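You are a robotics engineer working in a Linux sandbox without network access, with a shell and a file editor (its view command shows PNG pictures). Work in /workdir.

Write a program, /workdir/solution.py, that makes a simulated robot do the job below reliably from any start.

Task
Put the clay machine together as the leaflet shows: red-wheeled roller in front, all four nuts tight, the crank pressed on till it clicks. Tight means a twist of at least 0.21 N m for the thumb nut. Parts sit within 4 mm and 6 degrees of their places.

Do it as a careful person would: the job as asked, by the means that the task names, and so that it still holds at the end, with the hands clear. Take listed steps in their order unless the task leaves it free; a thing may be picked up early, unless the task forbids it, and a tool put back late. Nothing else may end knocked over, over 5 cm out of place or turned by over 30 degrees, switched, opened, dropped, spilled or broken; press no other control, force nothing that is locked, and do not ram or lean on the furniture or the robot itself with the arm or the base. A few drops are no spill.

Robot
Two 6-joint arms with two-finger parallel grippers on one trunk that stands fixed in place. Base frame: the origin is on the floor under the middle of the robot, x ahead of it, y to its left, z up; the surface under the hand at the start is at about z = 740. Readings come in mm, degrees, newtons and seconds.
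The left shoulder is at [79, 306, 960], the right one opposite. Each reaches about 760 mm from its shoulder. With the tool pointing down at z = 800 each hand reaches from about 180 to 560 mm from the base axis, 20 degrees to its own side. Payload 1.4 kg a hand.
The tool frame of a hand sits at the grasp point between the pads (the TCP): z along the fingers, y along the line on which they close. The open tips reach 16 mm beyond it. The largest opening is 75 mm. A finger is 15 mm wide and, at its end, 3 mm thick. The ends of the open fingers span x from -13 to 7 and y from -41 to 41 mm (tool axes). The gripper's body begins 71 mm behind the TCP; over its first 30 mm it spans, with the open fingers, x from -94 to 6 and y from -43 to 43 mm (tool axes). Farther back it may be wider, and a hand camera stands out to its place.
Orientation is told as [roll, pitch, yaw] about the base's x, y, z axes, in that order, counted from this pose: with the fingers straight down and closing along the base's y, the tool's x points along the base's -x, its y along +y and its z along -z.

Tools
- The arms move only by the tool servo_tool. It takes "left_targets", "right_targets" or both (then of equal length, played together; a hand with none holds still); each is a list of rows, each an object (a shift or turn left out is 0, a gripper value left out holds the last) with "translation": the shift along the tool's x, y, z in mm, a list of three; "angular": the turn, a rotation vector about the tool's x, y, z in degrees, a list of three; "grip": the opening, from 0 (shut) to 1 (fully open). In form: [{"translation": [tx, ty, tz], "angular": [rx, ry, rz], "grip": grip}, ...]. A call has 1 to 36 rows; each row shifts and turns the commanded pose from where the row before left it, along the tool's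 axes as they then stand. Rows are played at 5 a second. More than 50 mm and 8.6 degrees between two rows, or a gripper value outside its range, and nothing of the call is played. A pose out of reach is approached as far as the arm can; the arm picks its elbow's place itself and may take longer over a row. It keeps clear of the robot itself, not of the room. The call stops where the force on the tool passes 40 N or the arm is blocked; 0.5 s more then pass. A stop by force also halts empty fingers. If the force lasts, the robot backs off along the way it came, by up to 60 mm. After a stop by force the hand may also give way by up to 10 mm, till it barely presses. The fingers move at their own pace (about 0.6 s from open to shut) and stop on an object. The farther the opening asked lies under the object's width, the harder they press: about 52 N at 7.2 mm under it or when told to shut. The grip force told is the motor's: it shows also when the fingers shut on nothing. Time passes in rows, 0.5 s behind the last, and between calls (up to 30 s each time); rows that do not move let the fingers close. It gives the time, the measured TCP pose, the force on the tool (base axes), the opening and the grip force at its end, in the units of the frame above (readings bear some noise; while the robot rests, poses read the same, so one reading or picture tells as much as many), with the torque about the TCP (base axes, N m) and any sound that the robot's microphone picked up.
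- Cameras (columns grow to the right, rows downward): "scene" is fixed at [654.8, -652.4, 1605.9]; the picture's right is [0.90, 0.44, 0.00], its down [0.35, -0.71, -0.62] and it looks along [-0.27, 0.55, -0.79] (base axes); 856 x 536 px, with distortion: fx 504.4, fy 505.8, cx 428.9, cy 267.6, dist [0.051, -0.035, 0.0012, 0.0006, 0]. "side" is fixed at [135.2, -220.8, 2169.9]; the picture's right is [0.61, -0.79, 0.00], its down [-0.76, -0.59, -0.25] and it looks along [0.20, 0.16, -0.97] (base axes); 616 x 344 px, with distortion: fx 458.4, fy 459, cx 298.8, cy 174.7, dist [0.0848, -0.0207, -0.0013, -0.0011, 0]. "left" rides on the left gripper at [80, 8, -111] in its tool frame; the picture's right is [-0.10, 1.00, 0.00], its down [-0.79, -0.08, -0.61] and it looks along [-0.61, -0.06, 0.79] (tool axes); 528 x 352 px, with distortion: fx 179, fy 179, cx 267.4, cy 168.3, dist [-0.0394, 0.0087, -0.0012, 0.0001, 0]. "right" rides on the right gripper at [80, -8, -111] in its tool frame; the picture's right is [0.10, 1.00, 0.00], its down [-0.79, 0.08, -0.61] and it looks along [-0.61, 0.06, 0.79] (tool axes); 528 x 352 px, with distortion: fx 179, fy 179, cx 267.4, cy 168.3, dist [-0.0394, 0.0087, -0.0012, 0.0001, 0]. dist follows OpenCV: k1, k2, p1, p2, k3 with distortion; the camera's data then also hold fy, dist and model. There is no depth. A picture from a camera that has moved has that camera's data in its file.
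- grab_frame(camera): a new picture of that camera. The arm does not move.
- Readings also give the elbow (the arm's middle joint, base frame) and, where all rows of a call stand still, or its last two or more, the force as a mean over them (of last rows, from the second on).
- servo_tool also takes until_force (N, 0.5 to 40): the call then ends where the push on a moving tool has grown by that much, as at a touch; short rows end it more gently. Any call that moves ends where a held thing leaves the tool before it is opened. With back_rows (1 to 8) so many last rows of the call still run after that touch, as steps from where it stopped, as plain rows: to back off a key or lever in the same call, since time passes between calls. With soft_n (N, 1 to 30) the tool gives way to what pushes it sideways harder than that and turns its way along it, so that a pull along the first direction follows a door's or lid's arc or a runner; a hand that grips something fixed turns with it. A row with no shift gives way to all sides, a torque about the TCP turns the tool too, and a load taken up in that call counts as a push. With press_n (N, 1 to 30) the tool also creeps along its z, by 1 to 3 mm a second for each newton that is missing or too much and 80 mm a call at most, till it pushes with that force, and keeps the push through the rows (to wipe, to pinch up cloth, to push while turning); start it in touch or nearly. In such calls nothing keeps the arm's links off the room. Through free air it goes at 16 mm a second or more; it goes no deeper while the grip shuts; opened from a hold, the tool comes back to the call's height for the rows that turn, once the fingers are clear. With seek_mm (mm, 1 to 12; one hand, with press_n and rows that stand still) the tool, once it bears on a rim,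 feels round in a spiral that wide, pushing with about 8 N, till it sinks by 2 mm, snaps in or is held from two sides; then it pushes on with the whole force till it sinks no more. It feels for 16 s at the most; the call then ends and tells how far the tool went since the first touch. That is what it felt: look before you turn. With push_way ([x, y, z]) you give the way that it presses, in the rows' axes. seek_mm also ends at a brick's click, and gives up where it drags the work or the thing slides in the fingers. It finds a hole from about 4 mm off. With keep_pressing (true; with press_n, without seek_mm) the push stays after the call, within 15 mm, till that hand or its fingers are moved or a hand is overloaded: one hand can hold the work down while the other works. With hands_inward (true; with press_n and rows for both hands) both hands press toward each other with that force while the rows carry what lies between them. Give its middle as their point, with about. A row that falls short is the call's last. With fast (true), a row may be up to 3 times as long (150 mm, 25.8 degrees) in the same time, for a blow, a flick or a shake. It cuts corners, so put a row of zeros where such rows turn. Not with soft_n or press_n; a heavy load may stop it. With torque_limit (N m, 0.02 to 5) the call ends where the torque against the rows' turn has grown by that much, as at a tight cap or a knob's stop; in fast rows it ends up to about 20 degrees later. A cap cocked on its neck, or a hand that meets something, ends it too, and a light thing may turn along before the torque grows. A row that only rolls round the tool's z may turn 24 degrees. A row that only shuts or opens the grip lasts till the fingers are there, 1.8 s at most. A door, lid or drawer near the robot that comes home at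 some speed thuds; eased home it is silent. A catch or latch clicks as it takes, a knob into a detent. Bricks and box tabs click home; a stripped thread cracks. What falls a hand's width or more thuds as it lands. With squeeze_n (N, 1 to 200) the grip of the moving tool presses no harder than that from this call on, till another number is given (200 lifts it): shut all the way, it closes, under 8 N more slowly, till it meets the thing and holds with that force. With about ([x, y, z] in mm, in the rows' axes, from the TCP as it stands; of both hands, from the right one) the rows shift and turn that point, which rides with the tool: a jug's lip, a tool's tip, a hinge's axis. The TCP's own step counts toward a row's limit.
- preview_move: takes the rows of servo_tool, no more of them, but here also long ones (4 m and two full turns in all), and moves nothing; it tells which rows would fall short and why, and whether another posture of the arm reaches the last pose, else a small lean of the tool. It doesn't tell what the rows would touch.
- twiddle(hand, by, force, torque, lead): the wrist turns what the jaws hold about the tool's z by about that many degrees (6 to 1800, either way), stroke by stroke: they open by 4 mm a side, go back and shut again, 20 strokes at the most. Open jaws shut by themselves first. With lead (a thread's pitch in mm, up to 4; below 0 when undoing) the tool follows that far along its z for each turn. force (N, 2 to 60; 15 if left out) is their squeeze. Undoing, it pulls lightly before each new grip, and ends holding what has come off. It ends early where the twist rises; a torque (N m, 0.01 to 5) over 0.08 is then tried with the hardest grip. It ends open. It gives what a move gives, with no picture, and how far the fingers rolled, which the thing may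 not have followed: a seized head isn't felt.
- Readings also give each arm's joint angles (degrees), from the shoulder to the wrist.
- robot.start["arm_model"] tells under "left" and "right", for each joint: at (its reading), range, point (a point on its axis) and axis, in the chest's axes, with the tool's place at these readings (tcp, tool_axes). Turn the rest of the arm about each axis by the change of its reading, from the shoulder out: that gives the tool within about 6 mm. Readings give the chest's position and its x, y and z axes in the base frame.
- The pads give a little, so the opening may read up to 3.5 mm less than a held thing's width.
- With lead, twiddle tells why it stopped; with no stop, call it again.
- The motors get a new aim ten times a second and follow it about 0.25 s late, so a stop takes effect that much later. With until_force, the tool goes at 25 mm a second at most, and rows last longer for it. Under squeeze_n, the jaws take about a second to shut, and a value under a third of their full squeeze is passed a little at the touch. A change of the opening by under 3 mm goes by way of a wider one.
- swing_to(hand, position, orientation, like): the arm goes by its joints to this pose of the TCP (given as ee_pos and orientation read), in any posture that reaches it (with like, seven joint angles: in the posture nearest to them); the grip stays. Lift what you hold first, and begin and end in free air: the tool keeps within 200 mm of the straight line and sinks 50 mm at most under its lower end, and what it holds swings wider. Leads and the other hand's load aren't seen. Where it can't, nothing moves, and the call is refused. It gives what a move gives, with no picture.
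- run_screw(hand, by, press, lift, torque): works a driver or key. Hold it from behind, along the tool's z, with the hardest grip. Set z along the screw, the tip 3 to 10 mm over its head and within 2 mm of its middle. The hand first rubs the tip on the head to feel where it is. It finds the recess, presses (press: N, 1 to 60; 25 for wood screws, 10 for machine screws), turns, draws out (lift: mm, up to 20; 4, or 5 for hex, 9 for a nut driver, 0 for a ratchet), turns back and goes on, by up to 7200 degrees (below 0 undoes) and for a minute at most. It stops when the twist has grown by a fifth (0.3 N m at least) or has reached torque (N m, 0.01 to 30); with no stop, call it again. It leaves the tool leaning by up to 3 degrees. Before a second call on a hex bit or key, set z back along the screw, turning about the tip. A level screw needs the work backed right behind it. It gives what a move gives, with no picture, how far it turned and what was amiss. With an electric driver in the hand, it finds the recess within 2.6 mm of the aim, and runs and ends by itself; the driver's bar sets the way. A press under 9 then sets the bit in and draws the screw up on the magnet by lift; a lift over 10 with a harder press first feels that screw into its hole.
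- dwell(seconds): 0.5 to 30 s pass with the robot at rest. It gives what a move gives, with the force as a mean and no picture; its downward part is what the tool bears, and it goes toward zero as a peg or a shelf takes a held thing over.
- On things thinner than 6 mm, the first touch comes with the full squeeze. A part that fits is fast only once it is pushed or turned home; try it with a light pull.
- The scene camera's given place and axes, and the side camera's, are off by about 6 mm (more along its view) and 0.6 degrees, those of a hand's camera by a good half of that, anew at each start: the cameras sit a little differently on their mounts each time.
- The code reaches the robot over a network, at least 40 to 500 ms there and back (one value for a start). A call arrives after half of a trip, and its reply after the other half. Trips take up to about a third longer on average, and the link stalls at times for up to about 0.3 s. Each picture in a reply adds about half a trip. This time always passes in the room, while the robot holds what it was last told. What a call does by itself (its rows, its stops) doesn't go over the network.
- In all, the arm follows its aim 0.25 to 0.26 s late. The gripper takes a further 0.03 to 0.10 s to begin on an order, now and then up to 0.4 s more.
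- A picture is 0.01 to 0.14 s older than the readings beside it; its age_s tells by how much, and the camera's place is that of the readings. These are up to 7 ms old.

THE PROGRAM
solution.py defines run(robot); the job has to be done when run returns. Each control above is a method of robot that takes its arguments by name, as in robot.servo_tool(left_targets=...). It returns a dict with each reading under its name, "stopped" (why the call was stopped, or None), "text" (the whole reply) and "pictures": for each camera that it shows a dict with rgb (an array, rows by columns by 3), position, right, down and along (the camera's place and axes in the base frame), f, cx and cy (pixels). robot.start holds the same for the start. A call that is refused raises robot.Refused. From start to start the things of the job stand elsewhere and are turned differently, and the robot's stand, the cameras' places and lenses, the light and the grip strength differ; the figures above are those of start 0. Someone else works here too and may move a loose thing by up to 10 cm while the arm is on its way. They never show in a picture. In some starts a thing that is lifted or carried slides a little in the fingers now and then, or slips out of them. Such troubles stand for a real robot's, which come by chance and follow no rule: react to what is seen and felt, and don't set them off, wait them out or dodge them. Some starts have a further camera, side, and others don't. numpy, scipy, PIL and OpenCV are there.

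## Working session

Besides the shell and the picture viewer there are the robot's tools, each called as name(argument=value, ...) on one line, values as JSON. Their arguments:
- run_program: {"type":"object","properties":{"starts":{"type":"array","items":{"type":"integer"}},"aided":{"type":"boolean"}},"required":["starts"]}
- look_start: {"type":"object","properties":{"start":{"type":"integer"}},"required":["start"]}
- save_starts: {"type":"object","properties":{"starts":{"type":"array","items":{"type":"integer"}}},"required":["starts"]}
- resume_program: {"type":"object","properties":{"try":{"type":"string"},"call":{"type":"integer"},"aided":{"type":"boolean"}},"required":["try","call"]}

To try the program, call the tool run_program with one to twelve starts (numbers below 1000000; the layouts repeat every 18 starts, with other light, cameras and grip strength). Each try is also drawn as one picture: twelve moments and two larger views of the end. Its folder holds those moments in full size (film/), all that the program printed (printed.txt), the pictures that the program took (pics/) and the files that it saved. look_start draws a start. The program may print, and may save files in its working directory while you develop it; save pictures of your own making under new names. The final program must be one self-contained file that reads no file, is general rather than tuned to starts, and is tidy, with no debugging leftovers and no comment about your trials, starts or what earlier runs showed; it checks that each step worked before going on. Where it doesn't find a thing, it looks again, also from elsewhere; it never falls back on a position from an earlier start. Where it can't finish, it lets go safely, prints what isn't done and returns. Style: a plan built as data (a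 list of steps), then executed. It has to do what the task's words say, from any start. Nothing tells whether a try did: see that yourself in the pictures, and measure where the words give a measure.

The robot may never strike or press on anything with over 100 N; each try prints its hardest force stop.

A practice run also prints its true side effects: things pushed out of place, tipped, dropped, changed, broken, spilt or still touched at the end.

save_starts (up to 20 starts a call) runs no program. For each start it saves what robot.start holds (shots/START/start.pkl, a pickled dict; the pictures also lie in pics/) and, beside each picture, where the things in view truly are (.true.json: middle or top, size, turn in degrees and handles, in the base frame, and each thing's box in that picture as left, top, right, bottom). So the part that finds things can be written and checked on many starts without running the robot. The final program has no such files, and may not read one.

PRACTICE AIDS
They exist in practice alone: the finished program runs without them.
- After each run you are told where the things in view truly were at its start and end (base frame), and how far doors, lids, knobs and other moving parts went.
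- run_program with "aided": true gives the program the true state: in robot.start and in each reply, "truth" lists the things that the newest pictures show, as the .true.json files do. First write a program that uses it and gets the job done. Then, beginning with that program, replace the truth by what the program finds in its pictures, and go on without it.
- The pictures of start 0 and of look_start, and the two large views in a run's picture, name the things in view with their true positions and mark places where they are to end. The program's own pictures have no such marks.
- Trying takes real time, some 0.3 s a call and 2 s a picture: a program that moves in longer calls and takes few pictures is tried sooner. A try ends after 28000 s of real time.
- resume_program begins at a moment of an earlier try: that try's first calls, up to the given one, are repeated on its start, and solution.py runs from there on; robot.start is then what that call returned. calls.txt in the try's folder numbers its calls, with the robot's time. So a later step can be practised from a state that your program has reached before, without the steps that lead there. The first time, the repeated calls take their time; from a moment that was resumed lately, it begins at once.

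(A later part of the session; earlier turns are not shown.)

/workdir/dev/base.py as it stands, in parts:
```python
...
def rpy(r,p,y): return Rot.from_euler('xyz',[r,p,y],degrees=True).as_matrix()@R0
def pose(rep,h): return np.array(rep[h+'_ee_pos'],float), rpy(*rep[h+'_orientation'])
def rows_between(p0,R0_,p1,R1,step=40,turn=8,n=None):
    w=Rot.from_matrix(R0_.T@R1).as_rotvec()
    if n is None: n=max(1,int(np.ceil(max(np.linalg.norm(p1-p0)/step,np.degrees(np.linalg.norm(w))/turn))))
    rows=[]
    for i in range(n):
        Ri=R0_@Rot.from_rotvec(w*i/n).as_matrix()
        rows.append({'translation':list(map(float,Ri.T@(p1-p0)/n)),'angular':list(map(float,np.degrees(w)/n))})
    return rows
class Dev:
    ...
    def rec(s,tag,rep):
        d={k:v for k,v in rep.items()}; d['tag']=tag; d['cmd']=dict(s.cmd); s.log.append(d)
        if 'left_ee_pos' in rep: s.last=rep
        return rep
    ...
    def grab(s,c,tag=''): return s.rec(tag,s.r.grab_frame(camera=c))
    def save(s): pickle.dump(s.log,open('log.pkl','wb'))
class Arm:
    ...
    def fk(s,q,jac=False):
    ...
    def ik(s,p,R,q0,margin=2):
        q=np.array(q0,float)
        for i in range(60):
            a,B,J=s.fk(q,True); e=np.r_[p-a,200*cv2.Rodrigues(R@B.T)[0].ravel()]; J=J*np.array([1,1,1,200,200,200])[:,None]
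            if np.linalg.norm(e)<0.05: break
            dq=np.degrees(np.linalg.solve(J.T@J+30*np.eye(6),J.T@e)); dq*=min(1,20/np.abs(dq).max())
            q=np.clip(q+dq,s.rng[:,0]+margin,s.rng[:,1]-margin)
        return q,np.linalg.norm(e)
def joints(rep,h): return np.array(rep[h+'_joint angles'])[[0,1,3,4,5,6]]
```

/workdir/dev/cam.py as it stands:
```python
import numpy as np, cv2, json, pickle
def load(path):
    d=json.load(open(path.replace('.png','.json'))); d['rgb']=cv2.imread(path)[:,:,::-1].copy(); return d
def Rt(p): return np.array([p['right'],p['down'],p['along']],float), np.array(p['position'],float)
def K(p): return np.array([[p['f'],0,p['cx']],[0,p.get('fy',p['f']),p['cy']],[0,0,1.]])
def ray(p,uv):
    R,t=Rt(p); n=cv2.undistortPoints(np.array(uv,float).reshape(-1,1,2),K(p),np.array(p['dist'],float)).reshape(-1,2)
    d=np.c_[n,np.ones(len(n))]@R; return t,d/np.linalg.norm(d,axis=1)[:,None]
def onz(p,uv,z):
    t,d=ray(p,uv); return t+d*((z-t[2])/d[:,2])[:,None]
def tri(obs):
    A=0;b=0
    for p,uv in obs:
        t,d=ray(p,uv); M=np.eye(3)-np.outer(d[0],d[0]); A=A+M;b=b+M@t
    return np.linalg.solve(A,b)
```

```bash
cd /workdir; head -40 runs/004_start0/printed.txt
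```

```text
zero 0.9 [ 0.2 -0.1  0. ] [0. 0. 0.] [ 287.5 -270.9 1010.8] [0.7, -0.1, 0.4] [-0.2, -0.8, -0.8] None
zero 2.0 [0. 0. 0.] [0. 0. 0.] [ 287.5 -270.9 1010.8] [0.7, -0.1, 0.4] [-0.3, -0.5, -0.6] None
fwd 3.6 [ 107.6    3.  -118.1] [-0.2  1.7 -0.4] [ 395.1 -267.9  892.7] [0.5, 1.6, 0.0] [-6.2, 0.3, -2.8] None
zero 4.6 [2.8 0.1 0.6] [ 0.1 -0.6 -0. ] [ 397.9 -267.8  893.3] [0.6, 1.0, 0.0] [-6.6, 0.1, -1.1] None
zero 5.6 [ 0.1 -0.1  0.1] [0. 0. 0.] [ 398.  -267.9  893.4] [0.6, 1.0, 0.0] [-7.1, 0.7, -0.7] None
zero10 8.4 [ 0.4 -0.1  0.1] [ 0.  -0.1 -0. ] [ 398.4 -268.   893.5] [0.6, 0.9, 0.0] [-6.5, 0.5, -0.2] None
x+2 9.4 [2.3 0.1 1.5] [ 0.  -0.4 -0. ] [ 400.7 -267.9  895. ] [0.6, 0.5, 0.0] [-7.4, 0.0, -1.2] None
x+2 10.4 [ 3.9  0.2 -0.1] [ 0.1 -0.3 -0. ] [ 404.6 -267.7  894.9] [0.7, 0.2, 0.0] [-8.0, 1.3, -1.0] None
x+2 11.4 [ 2.9  0.3 -0.4] [-0.  -0.2 -0. ] [ 407.5 -267.4  894.5] [0.7, 0.0, 0.0] [-8.4, 0.3, -0.8] None
x+2 12.4 [ 1.4  0.  -0.2] [0. 0. 0.] [ 408.9 -267.4  894.3] [0.7, 0.0, 0.0] [-8.4, -0.6, -1.2] None
x+2 13.5 [ 4.3  0.2 -0.2] [ 0.  -0.3 -0. ] [ 413.2 -267.2  894.1] [0.7, -0.3, 0.0] [-8.4, 0.5, -0.9] None
x+2 14.5 [ 3.   0.3 -0.6] [ 0.  -0.2  0. ] [ 416.2 -266.9  893.5] [0.7, -0.5, 0.0] [-9.1, -0.9, -1.8] None
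x+2 15.6 [2.5 0.2 0.8] [-0.  -0.3 -0. ] [ 418.7 -266.7  894.3] [0.7, -0.8, 0.0] [-9.3, -0.2, -2.3] None
x+2 16.6 [ 2.9  0.1 -0.9] [-0.  -0.1 -0. ] [ 421.6 -266.6  893.4] [0.7, -0.9, 0.0] [-9.2, 0.0, -1.9] None
x-2 17.6 [ 1.   0.  -0.2] [ 0.  -0.1  0. ] [ 422.6 -266.6  893.2] [0.7, -1.0, 0.0] [-4.8, 1.0, -1.0] None
x-2 18.6 [0.1 0.  0. ] [ 0.1 -0.   0. ] [ 422.7 -266.6  893.2] [0.8, -1.0, 0.0] [-1.2, -0.4, 0.0] None
x-2 19.6 [0.  0.2 0. ] [0. 0. 0.] [ 422.7 -266.4  893.2] [0.8, -1.0, 0.0] [2.6, 0.6, 2.0] None
x-2 20.6 [-1.2 -0.3 -0.6] [-0.1  0.2 -0. ] [ 421.5 -266.7  892.6] [0.7, -0.8, 0.0] [5.3, 1.3, 1.4] None
x-2 21.6 [-3.5 -0.2 -2.6] [0.  0.7 0. ] [ 418.  -266.9  890. ] [0.7, -0.1, 0.0] [6.3, 0.6, 0.7] None
x-2 22.6 [-4.8 -0.2 -3.1] [-0.1  0.8  0. ] [ 413.2 -267.1  886.9] [0.6, 0.7, 0.0] [7.2, 0.7, 0.2] None
x-2 23.6 [-3.   0.1 -1.7] [-0.   0.6  0.1] [ 410.2 -267.   885.2] [0.6, 1.3, 0.1] [8.3, 1.5, 0.0] None
x-2 24.6 [-3.4 -0.3 -0.4] [-0.   0.3  0. ] [ 406.8 -267.3  884.8] [0.6, 1.6, 0.1] [8.5, 0.8, 0.1] None
x+10 25.6 [ 5.1 -0.2  3.1] [ 0.  -0.9 -0.1] [ 411.9 -267.5  887.9] [0.6, 0.7, 0.0] [-4.7, 0.6, -1.8] None
x+10 26.6 [15.8  1.3  6.5] [ 0.2 -2.2  0. ] [ 427.7 -266.2  894.4] [0.8, -1.5, 0.0] [-8.1, -0.1, -2.1] None
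x+10 27.7 [ 9.6  0.5 -1. ] [ 0.   0.2 -0. ] [ 437.3 -265.7  893.4] [0.8, -1.3, 0.0] [-9.2, 0.3, -1.8] None
x-10 28.7 [-8.  -0.9 -4.6] [-0.1  1.5 -0. ] [ 429.3 -266.6  888.8] [0.7, 0.2, 0.0] [5.9, 1.2, 1.4] None
x-10 29.7 [-14.1  -1.1  -5.2] [-0.2  1.9  0. ] [ 415.2 -267.7  883.6] [0.5, 2.1, 0.0] [8.6, 0.9, 0.3] None
x-10 30.7 [-10.5  -0.2   1.6] [ 0.  -0.2  0. ] [ 404.7 -267.9  885.2] [0.5, 1.9, 0.0] [8.4, 0.2, 0.2] None
y+2 31.7 [ 1.2  0.6 -0.3] [ 0.1 -0.4  0.1] [ 405.9 -267.3  884.9] [0.6, 1.5, 0.1] [6.5, 0.6, 0.9] None
y+2 32.7 [0.  0.9 0. ] [0.  0.  0.1] [ 405.9 -266.4  884.9] [0.6, 1.5, 0.2] [6.3, 0.4, -0.2] None
y+2 33.7 [0.  0.8 0.1] [-0.  -0.   0.1] [ 405.9 -265.6  885. ] [0.6, 1.5, 0.3] [4.5, -0.9, -0.8] None
y+2 34.7 [-0.4  3.   0.1] [0.  0.  0.4] [ 405.5 -262.6  885.1] [0.6, 1.5, 0.7] [6.0, -0.6, 0.4] None
y+2 35.7 [-0.3  1.5  0. ] [0.  0.  0.1] [ 405.2 -261.1  885.1] [0.6, 1.5, 0.8] [6.8, 0.2, 0.1] None
y+2 36.8 [0.  0.4 0.1] [0. 0. 0.] [ 405.2 -260.7  885.2] [0.6, 1.5, 0.8] [5.3, -0.9, -1.0] None
y-2 37.8 [ 0.   0.3 -0.1] [0. 0. 0.] [ 405.2 -260.4  885.1] [0.6, 1.5, 0.8] [5.0, -0.3, -0.3] None
y-2 38.8 [ 0.1 -0.5  0. ] [-0.  -0.  -0.1] [ 405.3 -260.9  885.1] [0.6, 1.5, 0.7] [4.4, 0.8, 0.5] None
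y-2 39.8 [ 0.  -0.8  0.1] [ 0.   0.  -0.1] [ 405.3 -261.7  885.2] [0.6, 1.5, 0.6] [5.9, 0.8, 0.9] None
y-2 40.9 [-0.2 -0.7  0. ] [-0.  -0.  -0.1] [ 405.1 -262.4  885.2] [0.6, 1.5, 0.5] [5.7, 1.4, -0.5] None
y-2 41.9 [ 0.2 -0.9  0. ] [ 0.  -0.1 -0.1] [ 405.3 -263.3  885.2] [0.6, 1.4, 0.4] [5.7, 2.0, -1.5] None
y-2 42.9 [ 0.1 -2.2  0. ] [-0.   0.  -0.3] [ 405.4 -265.5  885.2] [0.6, 1.4, 0.1] [5.0, 1.4, -0.5] None
```

```bash
cd /workdir; cat > dev/a2.py <<'E'
import sys; sys.path.insert(0,'dev')
from base import *
np.set_printoptions(precision=2,suppress=True,linewidth=200)
st=pickle.load(open('shots/0/start.pkl','rb'))
L=pickle.load(open('runs/004_start0/log.pkl','rb'))
h='right';A=Arm(st,h)
p,R=pose(st,h)
D={'zero':[0]*6,'zero10':[0]*6,'fwd':[-120,0,120,0,0,0]}
for n,v in(('x',[-1,0,0,0,0,0]),('y',[0,1,0,0,0,0]),('z',[0,0,-1,0,0,0]),('rz',[0,0,0,0,0,1]),('ry',[0,0,0,0,1,0])):
    for s in(2,10,-2,-10): D[n+'%+d'%s]=np.array(v)*s
E=[];T=[]
for r in L:
    d=np.array(D[r['tag']],float); p=p+R@d[:3]; R=R@Rot.from_rotvec(d[3:],degrees=True).as_matrix()
    qc,_=A.ik(p,R,joints(r,h)); qm,_=A.ik(*pose(r,h),joints(r,h))
    J=A.fk(qm,True)[2]; tau=J[:3].T@np.array(r[h+'_contact_force'])/1000+J[3:].T@np.array(r[h+'_ft_torque'])
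    print('%-6s'%r['tag'],qm,qc-qm,tau); E.append(qc-qm);T.append(tau)
E=np.radians(E);T=np.array(T)
for j in range(6):
    c=np.polyfit(E[3:,j],T[3:,j],1); print(j,c,np.std(np.polyval(c,E[3:,j])-T[3:,j]))
E
python3 dev/a2.py
```

```text
zero   [ 5.8   0.39 97.22 82.23 89.32  5.38] [ 0.03 -0.04  0.04 -0.    0.    0.03] [-0.16  0.19  0.27  0.07  0.14 -0.06]
zero   [ 5.8   0.39 97.22 82.23 89.32  5.38] [ 0.03 -0.04  0.04 -0.    0.    0.03] [-0.1   0.12  0.21  0.07  0.08 -0.03]
fwd    [ 4.6  27.69 90.36 63.51 89.38  4.58] [-0.21  1.15 -1.66 -1.19 -0.07 -0.61] [ 0.22  1.43  2.52  1.45 -0.08  0.09]
zero   [ 4.56 27.69 90.1  63.17 89.33  4.54] [-0.17  1.14 -1.4  -0.84 -0.01 -0.57] [ 0.15  0.88  2.28  1.61 -0.11  0.1 ]
zero   [ 4.54 27.7  90.05 63.2  89.33  4.52] [-0.16  1.13 -1.35 -0.87 -0.01 -0.56] [ 0.35  0.75  2.31  1.71 -0.22  0.15]
zero10 [ 4.53 27.69 90.03 63.13 89.34  4.51] [-0.14  1.14 -1.33 -0.81 -0.02 -0.54] [ 0.32  0.58  2.07  1.62 -0.15  0.08]
x+2    [ 4.53 27.73 89.55 63.18 89.37  4.51] [-0.16  1.55 -1.52 -0.63 -0.05 -0.56] [ 0.13  0.96  2.53  1.81 -0.09  0.11]
x+2    [ 4.48 28.29 88.66 63.19 89.29  4.46] [-0.13  1.42 -1.31 -0.4   0.02 -0.53] [ 0.63  0.89  2.6   1.9  -0.3   0.14]
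x+2    [ 4.5  28.76 88.01 63.18 89.31  4.48] [-0.17  1.39 -1.33 -0.15  0.01 -0.57] [ 0.31  0.83  2.66  1.99 -0.17  0.08]
x+2    [ 4.48 29.08 87.58 63.29 89.31  4.46] [-0.18  1.52 -1.58 -0.03  0.01 -0.58] [-0.    0.94  2.73  1.96 -0.01  0.04]
x+2    [ 4.47 29.75 86.55 63.36 89.33  4.45] [-0.18  1.29 -1.24  0.16 -0.02 -0.58] [ 0.37  0.84  2.64  1.96 -0.16  0.1 ]
x+2    [ 4.49 30.25 85.87 63.32 89.35  4.47] [-0.22  1.23 -1.26  0.44 -0.03 -0.62] [-0.1   1.2   3.04  2.1   0.02  0.04]
x+2    [ 4.5  30.48 85.28 63.38 89.37  4.48] [-0.25  1.45 -1.37  0.63 -0.06 -0.65] [ 0.17  1.31  3.11  2.06 -0.05  0.06]
x+2    [ 4.48 31.08 84.55 63.42 89.38  4.46] [-0.25  1.3  -1.35  0.86 -0.06 -0.65] [ 0.23  1.17  2.99  2.04 -0.14  0.08]
x-2    [ 4.48 31.22 84.37 63.36 89.38  4.45] [-0.23  0.71 -0.46  0.65 -0.08 -0.63] [ 0.45  0.62  1.54  1.05 -0.25  0.11]
x-2    [ 4.43 31.23 84.35 63.36 89.28  4.41] [-0.17  0.25  0.26  0.4   0.02 -0.57] [-0.15  0.03  0.31  0.25  0.07  0.03]
x-2    [ 4.46 31.24 84.34 63.36 89.29  4.44] [-0.18 -0.2   0.96  0.16  0.02 -0.57] [ 0.08 -0.88 -1.21 -0.58 -0.05  0.08]
x-2    [ 4.47 31.19 84.58 63.38 89.37  4.45] [-0.16 -0.6   1.42 -0.11 -0.06 -0.56] [ 0.22 -0.85 -1.88 -1.25 -0.14  0.13]
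x-2    [ 4.46 31.22 85.27 63.36 89.31  4.43] [-0.13 -1.07  1.42 -0.34 -0.   -0.53] [-0.05 -0.66 -1.99 -1.47  0.01  0.09]
x-2    [ 4.5  31.09 86.33 63.23 89.35  4.47] [-0.15 -1.38  1.03 -0.44 -0.04 -0.55] [-0.03 -0.55 -2.16 -1.68 -0.04  0.07]
x-2    [ 4.54 31.11 86.82 63.32 89.31  4.41] [-0.17 -1.84  1.21 -0.77  0.01 -0.47] [ 0.24 -0.55 -2.45 -1.93 -0.14  0.08]
x-2    [ 4.52 30.67 87.65 63.22 89.28  4.4 ] [-0.14 -1.84  1.04 -0.9   0.03 -0.43] [-0.04 -0.6  -2.52 -1.96 -0.05  0.08]
x+10   [ 4.45 30.75 86.63 63.27 89.35  4.43] [-0.17  0.28 -1.32  0.24 -0.03 -0.56] [ 0.27  0.98  1.79  1.07 -0.12  0.12]
x+10   [ 4.45 31.82 83.07 63.55 89.32  4.43] [-0.26  1.47 -1.31  1.25 -0.01 -0.66] [ 0.18  1.19  2.72  1.8  -0.08  0.05]
x+10   [ 4.41 34.28 79.44 64.92 89.31  4.39] [-0.31  1.34 -1.42  1.29  0.01 -0.71] [ 0.37  1.15  2.88  2.04 -0.19  0.07]
x-10   [ 4.37 34.13 81.   65.02 89.29  4.35] [-0.17 -0.84  0.76 -0.22  0.02 -0.57] [ 0.19 -0.89 -1.99 -1.34 -0.13  0.11]
x-10   [ 4.39 33.07 84.27 64.71 89.35  4.36] [-0.1  -2.04  1.03 -1.2  -0.03 -0.5 ] [-0.01 -0.67 -2.54 -1.96 -0.05  0.09]
x-10   [ 4.48 30.47 87.93 63.45 89.36  4.46] [-0.09 -1.64  0.76 -1.13 -0.05 -0.49] [-0.27 -0.6  -2.48 -1.9   0.03  0.08]
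y+2    [ 4.54 30.37 88.07 63.01 89.29  4.41] [ 0.14 -1.51  0.57 -0.66  0.02 -0.16] [-0.06 -0.71 -2.07 -1.44 -0.03  0.08]
y+2    [ 4.68 30.39 88.04 63.01 89.29  4.46] [ 0.29 -1.5   0.54 -0.65  0.02  0.09] [-0.03 -0.32 -1.78 -1.43  0.   -0.02]
y+2    [ 4.81 30.4  88.   63.04 89.29  4.48] [ 0.45 -1.47  0.53 -0.66  0.03  0.36] [-0.44 -0.02 -1.13 -1.04  0.22 -0.07]
y+2    [ 5.29 30.37 88.02 63.05 89.29  4.57] [ 0.26 -1.41  0.45 -0.65  0.03  0.56] [-0.36 -0.48 -1.78 -1.3   0.2  -0.1 ]
y+2    [ 5.52 30.34 88.07 63.03 89.28  4.7 ] [ 0.32 -1.34  0.34 -0.61  0.03  0.72] [-0.1  -0.47 -2.01 -1.55  0.06 -0.09]
y+2    [ 5.58 30.34 88.05 63.06 89.28  4.76] [ 0.55 -1.3   0.3  -0.61  0.04  0.95] [-0.42  0.   -1.31 -1.23  0.28 -0.14]
y-2    [ 5.63 30.36 88.05 63.04 89.28  4.8 ] [ 0.21 -1.35  0.36 -0.61  0.04  0.62] [-0.24 -0.2  -1.37 -1.13  0.13 -0.08]
y-2    [ 5.54 30.37 88.04 63.04 89.28  4.82] [ 0.01 -1.4   0.44 -0.64  0.04  0.31] [ 0.13 -0.43 -1.37 -0.97 -0.04  0.  ]
y-2    [ 5.41 30.34 88.05 63.05 89.28  4.79] [-0.15 -1.41  0.48 -0.67  0.03  0.05] [ 0.07 -0.7  -1.94 -1.34 -0.06  0.01]
y-2    [ 5.3  30.28 88.14 63.02 89.28  4.78] [-0.33 -1.39  0.45 -0.66  0.03 -0.23] [ 0.25 -0.2  -1.59 -1.34 -0.16  0.08]
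y-2    [ 5.16 30.21 88.23 62.9  89.29  4.74] [-0.48 -1.35  0.41 -0.56  0.02 -0.48] [ 0.47  0.12 -1.41 -1.4  -0.22  0.1 ]
y-2    [ 4.81 30.18 88.27 62.89 89.29  4.68] [-0.42 -1.35  0.42 -0.56  0.02 -0.72] [ 0.22 -0.15 -1.38 -1.18 -0.2   0.15]
z+2    [ 4.79 30.25 88.17 63.03 89.28  4.67] [-0.41 -1.52  0.22 -0.29  0.03 -0.7 ] [ 0.13 -0.13 -1.45 -1.28 -0.08  0.12]
z+2    [ 4.79 30.22 88.19 63.04 89.28  4.67] [-0.41 -1.6  -0.11  0.11  0.03 -0.71] [ 0.19 -0.18 -1.63 -1.45 -0.13  0.12]
z+2    [ 4.8  30.19 88.1  63.16 89.28  4.68] [-0.43 -1.67 -0.33  0.41  0.03 -0.73] [ 0.06  0.55 -0.8  -1.19 -0.06  0.1 ]
z+2    [ 4.81 30.04 88.09 63.21 89.29  4.69] [-0.44 -1.62 -0.65  0.77  0.02 -0.73] [ 0.14  0.33 -0.59 -0.84 -0.11  0.14]
z+2    [ 4.81 30.01 88.09 63.35 89.28  4.69] [-0.44 -1.68 -0.96  1.05  0.03 -0.74] [-0.37  0.9   0.39 -0.34  0.16  0.04]
z+2    [ 4.82 29.92 88.14 63.7  89.36  4.69] [-0.45 -1.68 -1.34  1.11 -0.05 -0.75] [ 0.32  1.06  0.63 -0.24 -0.19  0.11]
z-2    [ 4.8  29.95 88.04 63.87 89.35  4.68] [-0.43 -1.62 -0.91  0.53 -0.04 -0.73] [ 0.2   1.09  0.5  -0.35 -0.11  0.09]
z-2    [ 4.79 29.94 88.03 63.78 89.36  4.77] [-0.42 -1.51 -0.59  0.2  -0.04 -0.81] [ 0.25  0.97  0.39 -0.35 -0.14  0.11]
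z-2    [ 4.79 29.91 88.06 63.69 89.37  4.77] [-0.41 -1.38 -0.29 -0.12 -0.05 -0.81] [ 0.11  0.16 -0.8  -0.9  -0.09  0.08]
z-2    [ 4.79 29.87 88.05 63.63 89.37  4.77] [-0.41 -1.24  0.02 -0.48 -0.06 -0.81] [ 0.25  0.28 -1.01 -1.14 -0.19  0.13]
z-2    [ 4.75 29.88 88.03 63.63 89.28  4.72] [-0.36 -1.15  0.35 -0.9   0.04 -0.76] [ 0.18 -0.25 -1.41 -1.13 -0.13  0.16]
z-2    [ 4.76 29.84 88.14 63.36 89.29  4.74] [-0.37 -1.01  0.55 -1.04  0.02 -0.77] [-0.02 -0.61 -1.69 -1.09 -0.02  0.08]
rz+2   [ 4.6  29.85 88.08 63.31 89.3   4.88] [-0.44 -1.05  0.65 -0.99  0.01  0.86] [-0.09 -0.42 -1.9  -1.45  0.07 -0.05]
rz+2   [ 4.53 29.85 88.11 63.28 89.36  6.5 ] [-0.59 -1.08  0.69 -0.98 -0.05  1.01] [ 0.31 -0.23 -0.97 -0.74 -0.16 -0.07]
rz+2   [ 4.2  29.81 88.16 62.95 89.37  8.18] [-0.49 -1.09  0.72 -0.68 -0.06  1.11] [ 0.26 -0.36 -1.56 -1.21 -0.1   0.02]
rz-2   [ 4.23 29.88 88.07 63.07 89.35  8.41] [-0.29 -1.11  0.73 -0.77 -0.03 -0.89] [ 0.02 -0.18 -1.18 -0.96 -0.07  0.12]
rz-2   [ 4.28 29.79 88.23 62.91 89.39  6.76] [-0.11 -0.99  0.5  -0.59 -0.07 -1.01] [ 0.12 -0.21 -1.3  -1.06 -0.1   0.09]
rz-2   [ 4.44 29.79 88.24 62.91 89.32  5.22] [-0.05 -0.95  0.45 -0.58  0.01 -1.25] [-0.04 -0.06 -1.11 -0.99 -0.06  0.1 ]
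ry+2   [ 4.35 29.88 87.36 63.9  89.31  4.62] [-0.01  0.87 -1.22  1.05 -0.14 -0.74] [ 0.22  1.33  2.5   1.39 -0.09  0.07]
ry+2   [ 4.25 31.37 84.78 66.21 89.32  4.53] [ 0.02  1.33 -1.23  1.39 -0.28 -0.73] [-0.04  1.08  2.78  1.87  0.06  0.04]
ry+2   [ 4.26 33.42 82.1  69.14 89.26  4.23] [-0.03  1.26 -1.19  1.11 -0.34 -0.51] [-0.15  1.27  2.97  1.93  0.09  0.05]
ry-2   [ 4.3  33.29 82.54 68.73 89.26  4.26] [-0.01 -0.57  0.99 -1.12 -0.21 -0.46] [ 0.21 -0.71 -1.57 -0.95 -0.15  0.11]
ry-2   [ 4.37 32.7  85.36 66.21 89.29  4.24] [-0.04 -1.94  0.77 -1.24 -0.11 -0.35] [-0.19 -0.51 -2.3  -1.8   0.09  0.06]
ry-2   [ 4.4  30.45 87.73 63.58 89.37  4.28] [-0.02 -1.62  0.96 -1.25 -0.06 -0.31] [ 0.14 -0.27 -2.16 -1.84 -0.11  0.08]
0 [-29.61   0.  ] 0.18480514240608367
1 [22.87  0.38] 0.5076959671413404
2 [-111.08   -0.4 ] 0.6890254555657384
3 [64.82 -0.05] 1.1500651916427391
4 [ 0.72 -0.06] 0.1152149371194089
5 [-6.01  0.02] 0.03672800204233979
```

```bash
cd /workdir; cat > dev/p3.py <<'E'
import sys; sys.path.insert(0,'dev')
from cam import *
from base import *
np.set_printoptions(precision=1,suppress=True,linewidth=200)
a=load('shots/16/pics/000_scene.png')
bl,br=onz(a,[(552,244),(636,384)],740); tl,tr=onz(a,[(642,123),(789,250)],1012)
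print(bl,br,tl,tr)
st=pickle.load(open('shots/16/start.pkl','rb'))
u=(br-bl)/np.linalg.norm(br-bl); v=tl-bl; v-=u*(u@v); v/=np.linalg.norm(v); n=np.cross(u,v)
out=[]
for h,cols in(('right',[3,2]),('left',[1,0])):
  A=Arm(st,h); q0=joints(st,h)
  for ci,c in enumerate(cols):
    for r in ([2,1,0] if ci==0 else [0,1,2]):
        P=bl+u*(55+c*104)+v*(50+r*90); best=None
        for pitch in(-40,-50,-60,-70):
          for yaw in(0,10,20,30):
            for dv in(0,30,60):
              for dist in range(150,260,10):
                R=rpy(0,pitch,yaw*(1 if h=='right' else -1))
                dirn=R@np.array([-np.sin(np.radians(15)),0,np.cos(np.radians(15))])
                cam=P-dirn*dist; p=cam-R@np.array([80,0,-111])
                if (p-bl)@n<55 or cam[2]<860 or p[2]<850: continue
                q,e=A.ik(p,R,q0,margin=6)
                if e<1 and q[2]>15:
                    sc=dist/np.sqrt(abs(dirn@n))
                    if best is None or sc<best[0]: best=(sc,dist,p.round(1).tolist(),[0,pitch,yaw*(1 if h=='right' else -1)])
                    break
              break
        print(h,r,c,best)
        if best: out.append((h,r,c,best[2],best[3]))
open('dev/views.txt','w').write('VIEWS='+repr(out)+'\n')
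E
time python3 dev/p3.py
```

```text
[688.4 202.7 740. ] [ 768.  -181.1  740. ] [ 821.5  227.2 1012. ] [ 899.3 -173.7 1012. ]
right 2 3 (np.float64(248.8193721993506), 240, [757.4, -154.5, 1004.1], [0, -70, 10])
right 1 3 (np.float64(186.61452914951295), 180, [777.0, -152.3, 918.2], [0, -70, 10])
right 0 3 (np.float64(220.0747444878803), 220, [722.7, -163.1, 867.7], [0, -50, 10])
right 0 2 (np.float64(230.07814196460214), 230, [692.7, -62.8, 871.9], [0, -50, 10])
right 1 2 (np.float64(187.51630559983786), 180, [758.1, -58.5, 918.2], [0, -70, 20])
right 2 2 (np.float64(250.0217407997838), 240, [741.2, -70.8, 1004.1], [0, -70, 20])
left 2 1 (np.float64(235.136449221719), 210, [748.2, 94.3, 1001.4], [0, -70, -20])
left 1 1 (np.float64(177.99299566407407), 170, [744.1, 59.7, 917.4], [0, -70, 0])
left 0 1 (np.float64(213.37579973141388), 200, [700.4, 66.9, 859.2], [0, -50, -20])
left 0 0 (np.float64(191.655661406506), 190, [685.7, 153.4, 855.0], [0, -50, 0])
left 1 0 (np.float64(177.99299566407407), 170, [723.0, 161.5, 917.4], [0, -70, 0])
left 2 0 (np.float64(177.99299566407407), 170, [762.2, 169.6, 998.0], [0, -70, 0])
real	0m20.300s
user	0m20.329s
sys	0m0.104s
```

```bash
cd /workdir; cat >> dev/base.py <<'E'
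def jmove(d,h,p,R,tag='',grip=None,still=1,**kw):
    if not hasattr(d,'arm'): d.arm={k:Arm(d.r.start,k) for k in('left','right')}
    A=d.arm[h]; q0,_=A.ik(*d.cmd[h],joints(d.last,h)); q1,e=A.ik(np.array(p,float),R,q0,margin=4)
    if e>2: print('unreachable',tag,e)
    p1,R1=A.fk(q1); p0,R0_=d.cmd[h]
    n=int(np.ceil(max(np.abs(q1-q0).max()/5,np.linalg.norm(p1-p0)/30,np.degrees(np.linalg.norm(cv2.Rodrigues(R0_.T@R1)[0]))/6,1)))
    rows=[];a=(p0,R0_)
    for i in range(1,n+1):
        b=A.fk(q0+(q1-q0)*i/n); rows+=rows_between(*a,*b,step=48,turn=8.4); a=b
    rows+=[{} for _ in range(still)]
    if grip is not None: rows[0]['grip']=grip
    d.cmd[h]=a
    while rows:
        rep=d.rec(tag,d.r.servo_tool(**{h+'_targets':rows[:36]},**kw)); rows=rows[36:]
    ex=[l for l in rep['text'].split('\n') if not l.startswith(('left_','right_','time','chest')) and 'joints allow' not in l]
    print(tag,rep['time_s'],np.round(q1-joints(rep,h),1),rep['stopped'],ex)
    return rep
E
cat > dev/e3.py <<'E'
def run(robot):
    d=Dev(robot)
    try:
        for h in('right','left'):
            s=1 if h=='left' else -1
            jmove(d,h,[550,200*s,1020],rpy(0,-45,0),'pre')
            for hh,r,c,p,o in VIEWS:
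                if hh!=h: continue
                jmove(d,h,np.array(p)-[8,0,0],rpy(*o),f'cell{r}{c}'); d.grab(h,f'cell{r}{c}')
            jmove(d,h,[550,200*s,1020],rpy(0,-45,0),'pre')
            jmove(d,h,[300,400*s,1000],rpy(0,0,0),'back')
    finally: d.save()
E
cat dev/base.py dev/views.txt dev/e3.py > solution.py
```

```text
(no output)
```

run_program(starts=[16])

```text
start 16: the program ran to its end; ended at 42 s after 30 calls; force stops 0; side effects: none; picture: runs/005_start16/film.png
truly, at the start (base frame, mm): crumb pan middle [295.0, -232.0, 750.0], turned -85.0 degrees; bearing block middle [508.0, 368.0, 754.0], turned 144.0 degrees; roller keeper middle [622.0, 191.0, 752.0], turned -20.0 degrees; tie bar middle [412.0, -242.0, 746.0], turned 106.0 degrees; bearing block middle [421.0, 257.0, 754.0], turned -111.0 degrees; roller keeper middle [688.0, 333.0, 752.0], turned -1.0 degrees; tie bar middle [500.0, -272.0, 746.0], turned 81.0 degrees; drive roller middle [296.0, -41.0, 760.0], turned -13.0 degrees; idle roller middle [357.0, -44.0, 760.0], turned -13.0 degrees; drive cover middle [393.0, 382.0, 791.0], turned 53.0 degrees; crank middle [578.0, -194.0, 750.0], turned -8.0 degrees; thumb nut middle [387.0, 187.0, 748.0], turned -62.0 degrees; thumb nut middle [357.0, 115.0, 748.0], turned 4.0 degrees; thumb nut middle [504.0, 228.0, 748.0], turned 23.0 degrees; thumb nut middle [559.0, 152.0, 748.0], turned -59.0 degrees; roller rest middle [327.0, -44.0, 747.0], turned -103.0 degrees
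truly, at the end (base frame, mm): crumb pan middle [295.0, -232.0, 750.0], turned -85.0 degrees; bearing block middle [508.0, 368.0, 754.0], turned 144.0 degrees; roller keeper middle [622.0, 191.0, 752.0], turned -20.0 degrees; tie bar middle [412.0, -242.0, 746.0], turned 106.0 degrees; bearing block middle [421.0, 257.0, 754.0], turned -111.0 degrees; roller keeper middle [688.0, 333.0, 752.0], turned -1.0 degrees; tie bar middle [500.0, -272.0, 746.0], turned 81.0 degrees; drive roller middle [296.0, -41.0, 760.0], turned -13.0 degrees; idle roller middle [357.0, -44.0, 760.0], turned -13.0 degrees; drive cover middle [393.0, 382.0, 791.0], turned 53.0 degrees; crank middle [578.0, -194.0, 750.0], turned -8.0 degrees; thumb nut middle [387.0, 187.0, 748.0], turned -62.0 degrees; thumb nut middle [357.0, 115.0, 748.0], turned 4.0 degrees; thumb nut middle [504.0, 228.0, 748.0], turned 23.0 degrees; thumb nut middle [559.0, 152.0, 748.0], turned -59.0 degrees; stepping stone middle [550.0, -585.0, 747.0], turned -90.0 degrees
pre 2.8 [-0.5  1.2 -1.3 -1.1  0.6 -1. ] None []
cell23 5.4 [-0.4  1.7 -2.9 -0.4 -0.7 -0.9] None []
cell13 6.9 [-0.5  1.5 -0.3 -0.8 -0.6 -0.9] None []
cell03 8.7 [-0.5  1.3 -1.4  1.7 -0.8 -0.3] None []
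cell02 10.4 [ 0.   1.7 -1.2  0.8  1.1  0.9] None []
cell12 12.3 [-0.4  1.9 -1.3 -0.8 -0.9 -0.8] None []
cell22 13.8 [-0.5 -1.7 -0.6  1.6 -0.9 -0.6] None []
pre 16.7 [-0.5 -1.2  0.6  1.4  0.9  0.9] None []
back 19.6 [-0.6 -1.   0.4  1.  -0.9 -1.2] None []
pre 23.0 [ 0.   1.4 -1.7 -0.9  0.7  0.8] None []
cell21 25.8 [ 0.2  2.1 -2.8 -0.5 -0.9 -1.1] None []
cell11 27.9 [ 0.2  1.8  0.  -0.7  1.1  1. ] None []
cell01 29.8 [-0.2  1.4 -0.5  1.1 -0.9 -0.7] None []
cell00 31.8 [-0.  -2.2  0.6 -1.2  0.9  0.9] None []
cell10 33.9 [-0.3 -2.3  0.9 -1.2  0.5 -0.9] None []
cell20 36.4 [-0.3  1.8 -1.4  1.5 -0.8 -0.9] None []
pre 39.1 [ 0.2 -1.2  0.9  1.1 -0.6  0.8] None []
back 42.1 [-0.3 -1.1  0.8  0.9 -0.9 -1.1] None []
```

```bash
cd /workdir; python3 -c "
import pickle,numpy as np,cv2
L=pickle.load(open('runs/005_start16/log.pkl','rb'))
ims=[list(r['pictures'].values())[0]['rgb'] for r in L if r.get('pictures')]
W=np.vstack([np.hstack([im[:260] for im in ims[i*3:i*3+3]]) for i in range(4)])
cv2.imwrite('v/a.png',W[:,:,::-1])"
```

```text
(no output)
```

View /workdir/v/a.png

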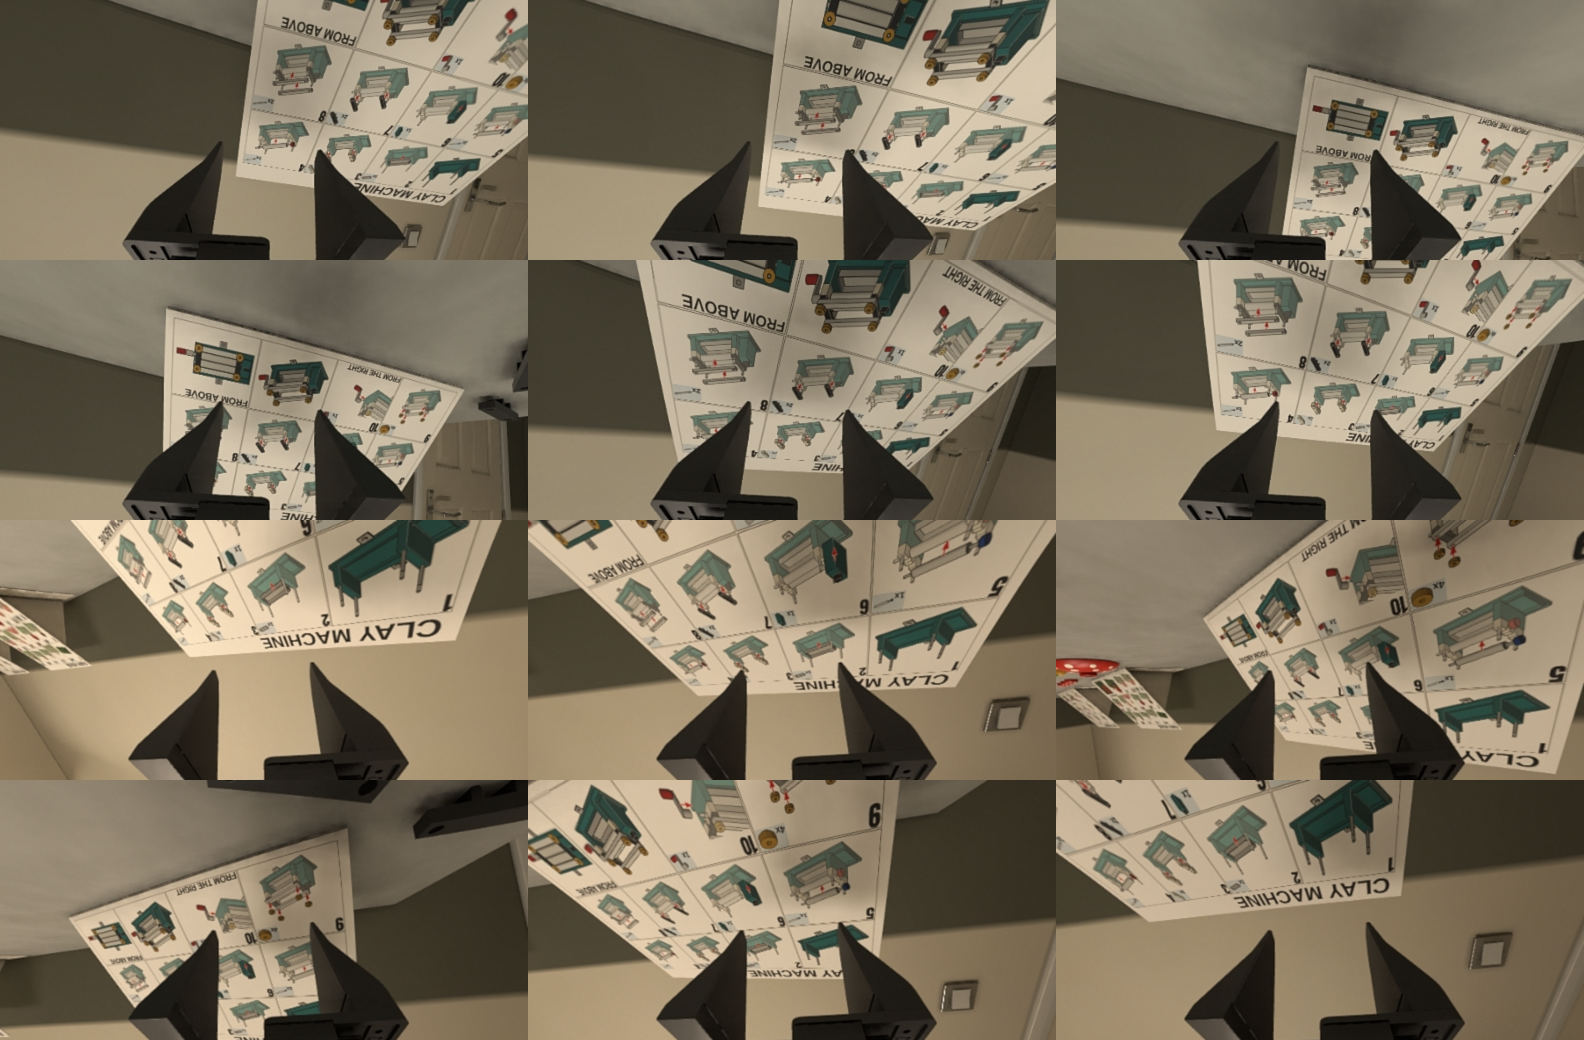

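```bash
cd /workdir; cat > dev/leaf.py <<'E'
import sys; sys.path.insert(0,'dev')
from cam import *
L=pickle.load(open('runs/005_start16/log.pkl','rb'))
P=[list(r['pictures'].values())[0] for r in L if r.get('pictures')]
S=4.0;W,H=int(420*S),int(310*S)
a=load('shots/16/pics/000_scene.png')
def und(p,uv): return cv2.undistortPoints(np.array(uv,float).reshape(-1,1,2),K(p),np.array(p['dist'],float)).reshape(-1,2)
def warp(p,Hm):
    g=np.mgrid[:H,:W][::-1].reshape(2,-1).T.astype(np.float32); x=np.c_[g,np.ones(len(g))]@Hm.T
    ok=x[:,2]*np.sign(x[len(x)//2+W//2,2])>0; n=x[:,:2]/x[:,2:]; k1,k2,p1,p2,_=p['dist']; r2=(n**2).sum(1); ok&=r2<3.2
    d=n*(1+k1*r2+k2*r2*r2)[:,None]+np.c_[2*p1*n[:,0]*n[:,1]+p2*(r2+2*n[:,0]**2),p1*(r2+2*n[:,1]**2)+2*p2*n[:,0]*n[:,1]]
    u=(d*[p['f'],p['fy']]+[p['cx'],p['cy']]).reshape(H,W,2).astype(np.float32)
    h,w=p['rgb'].shape[:2]; ok=ok.reshape(H,W)&(u[...,0]>1)&(u[...,1]>1)&(u[...,0]<w-2)&(u[...,1]<h-2)
    gx=np.gradient(u,axis=1);gy=np.gradient(u,axis=0); res=np.minimum(np.linalg.norm(gx,axis=2),np.linalg.norm(gy,axis=2))
    return cv2.remap(p['rgb'],u[...,0],u[...,1],cv2.INTER_LANCZOS4),ok,res
def Hfrom(p,src,uv): return cv2.findHomography(np.array(src,float),und(p,uv))[0]
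ref,_,_=warp(a,Hfrom(a,[(0,H),(W,H),(W,0),(0,0)],[(552,244),(636,384),(789,250),(642,123)]))
sift=cv2.SIFT_create()
def feats(im,m=None): return sift.detectAndCompute(cv2.resize(cv2.cvtColor(im,cv2.COLOR_RGB2GRAY),None,fx=.5,fy=.5,interpolation=cv2.INTER_AREA),None)
k0,d0=feats(ref)
bl,br,tl=np.array([688,202,740.]),np.array([768,-181,740.]),np.array([821,227,1012.])
src=np.array([(x,y) for x in(0,W/2,W) for y in(0,H/2,H)],float)
X=tl+np.outer(src[:,0]/W,br-bl)+np.outer(src[:,1]/H,bl-tl)
acc=np.zeros((H,W,3));ws=np.zeros((H,W))+1e-12
for p in P:
    R,t=Rt(p); c=(X-t)@R.T; M=np.linalg.lstsq(np.c_[src,np.ones(9)],c,rcond=None)[0].T
    for it in range(3):
        im,ok,res=warp(p,M); im[~ok]=128; k1,d1=feats(im)
        m=[x for x,y in cv2.BFMatcher().knnMatch(d0,d1,k=2) if x.distance<.8*y.distance]
        if len(m)<8: G=None;break
        G,inl=cv2.findHomography(np.array([k0[x.queryIdx].pt for x in m])*2,np.array([k1[x.trainIdx].pt for x in m])*2,cv2.RANSAC,5)
        if G is None: break
        M=M@G
    if G is None or inl.sum()<15: print('skip');continue
    print(inl.sum())
    im,ok,res=warp(p,M)
    fm=np.zeros(p['rgb'].shape,np.uint8)+255; cv2.fillPoly(fm,[np.array([(100,260),(215,132),(230,140),(228,230),(305,230),(305,135),(325,140),(420,240),(420,352),(100,352)])],(0,0,0))
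    ok&=warp({**p,'rgb':fm},M)[0][...,0]>200
    bg=cv2.GaussianBlur(cv2.dilate(im,np.ones((61,61))).astype(np.float32),(0,0),25)
    w=np.minimum(cv2.distanceTransform(ok.astype(np.uint8),2,3)/30,1)*res**10
    acc+=im/(bg+1)*w[...,None];ws+=w
o=np.clip(acc/ws[...,None]*255,0,255).astype(np.uint8)
cv2.imwrite('v/leaf.png',o[:,:,::-1])
E
time python3 dev/leaf.py
```

```text
325
229
279
206
232
298
172
224
194
147
191
156
numpy/linalg/_linalg.py:2828: RuntimeWarning: overflow encountered in multiply
  s = (x.conj() * x).real
/workdir/dev/leaf.py:12: RuntimeWarning: overflow encountered in cast
  u=(d*[p['f'],p['fy']]+[p['cx'],p['cy']]).reshape(H,W,2).astype(np.float32)
/workdir/dev/leaf.py:40: RuntimeWarning: overflow encountered in power
  w=np.minimum(cv2.distanceTransform(ok.astype(np.uint8),2,3)/30,1)*res**10
/workdir/dev/leaf.py:40: RuntimeWarning: invalid value encountered in multiply
  w=np.minimum(cv2.distanceTransform(ok.astype(np.uint8),2,3)/30,1)*res**10
numpy/linalg/_linalg.py:2829: RuntimeWarning: overflow encountered in reduce
  return sqrt(add.reduce(s, axis=axis, keepdims=keepdims))
/workdir/dev/leaf.py:42: RuntimeWarning: invalid value encountered in cast
  o=np.clip(acc/ws[...,None]*255,0,255).astype(np.uint8)

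real	0m57.515s
user	1m11.706s
sys	0m3.741s
```

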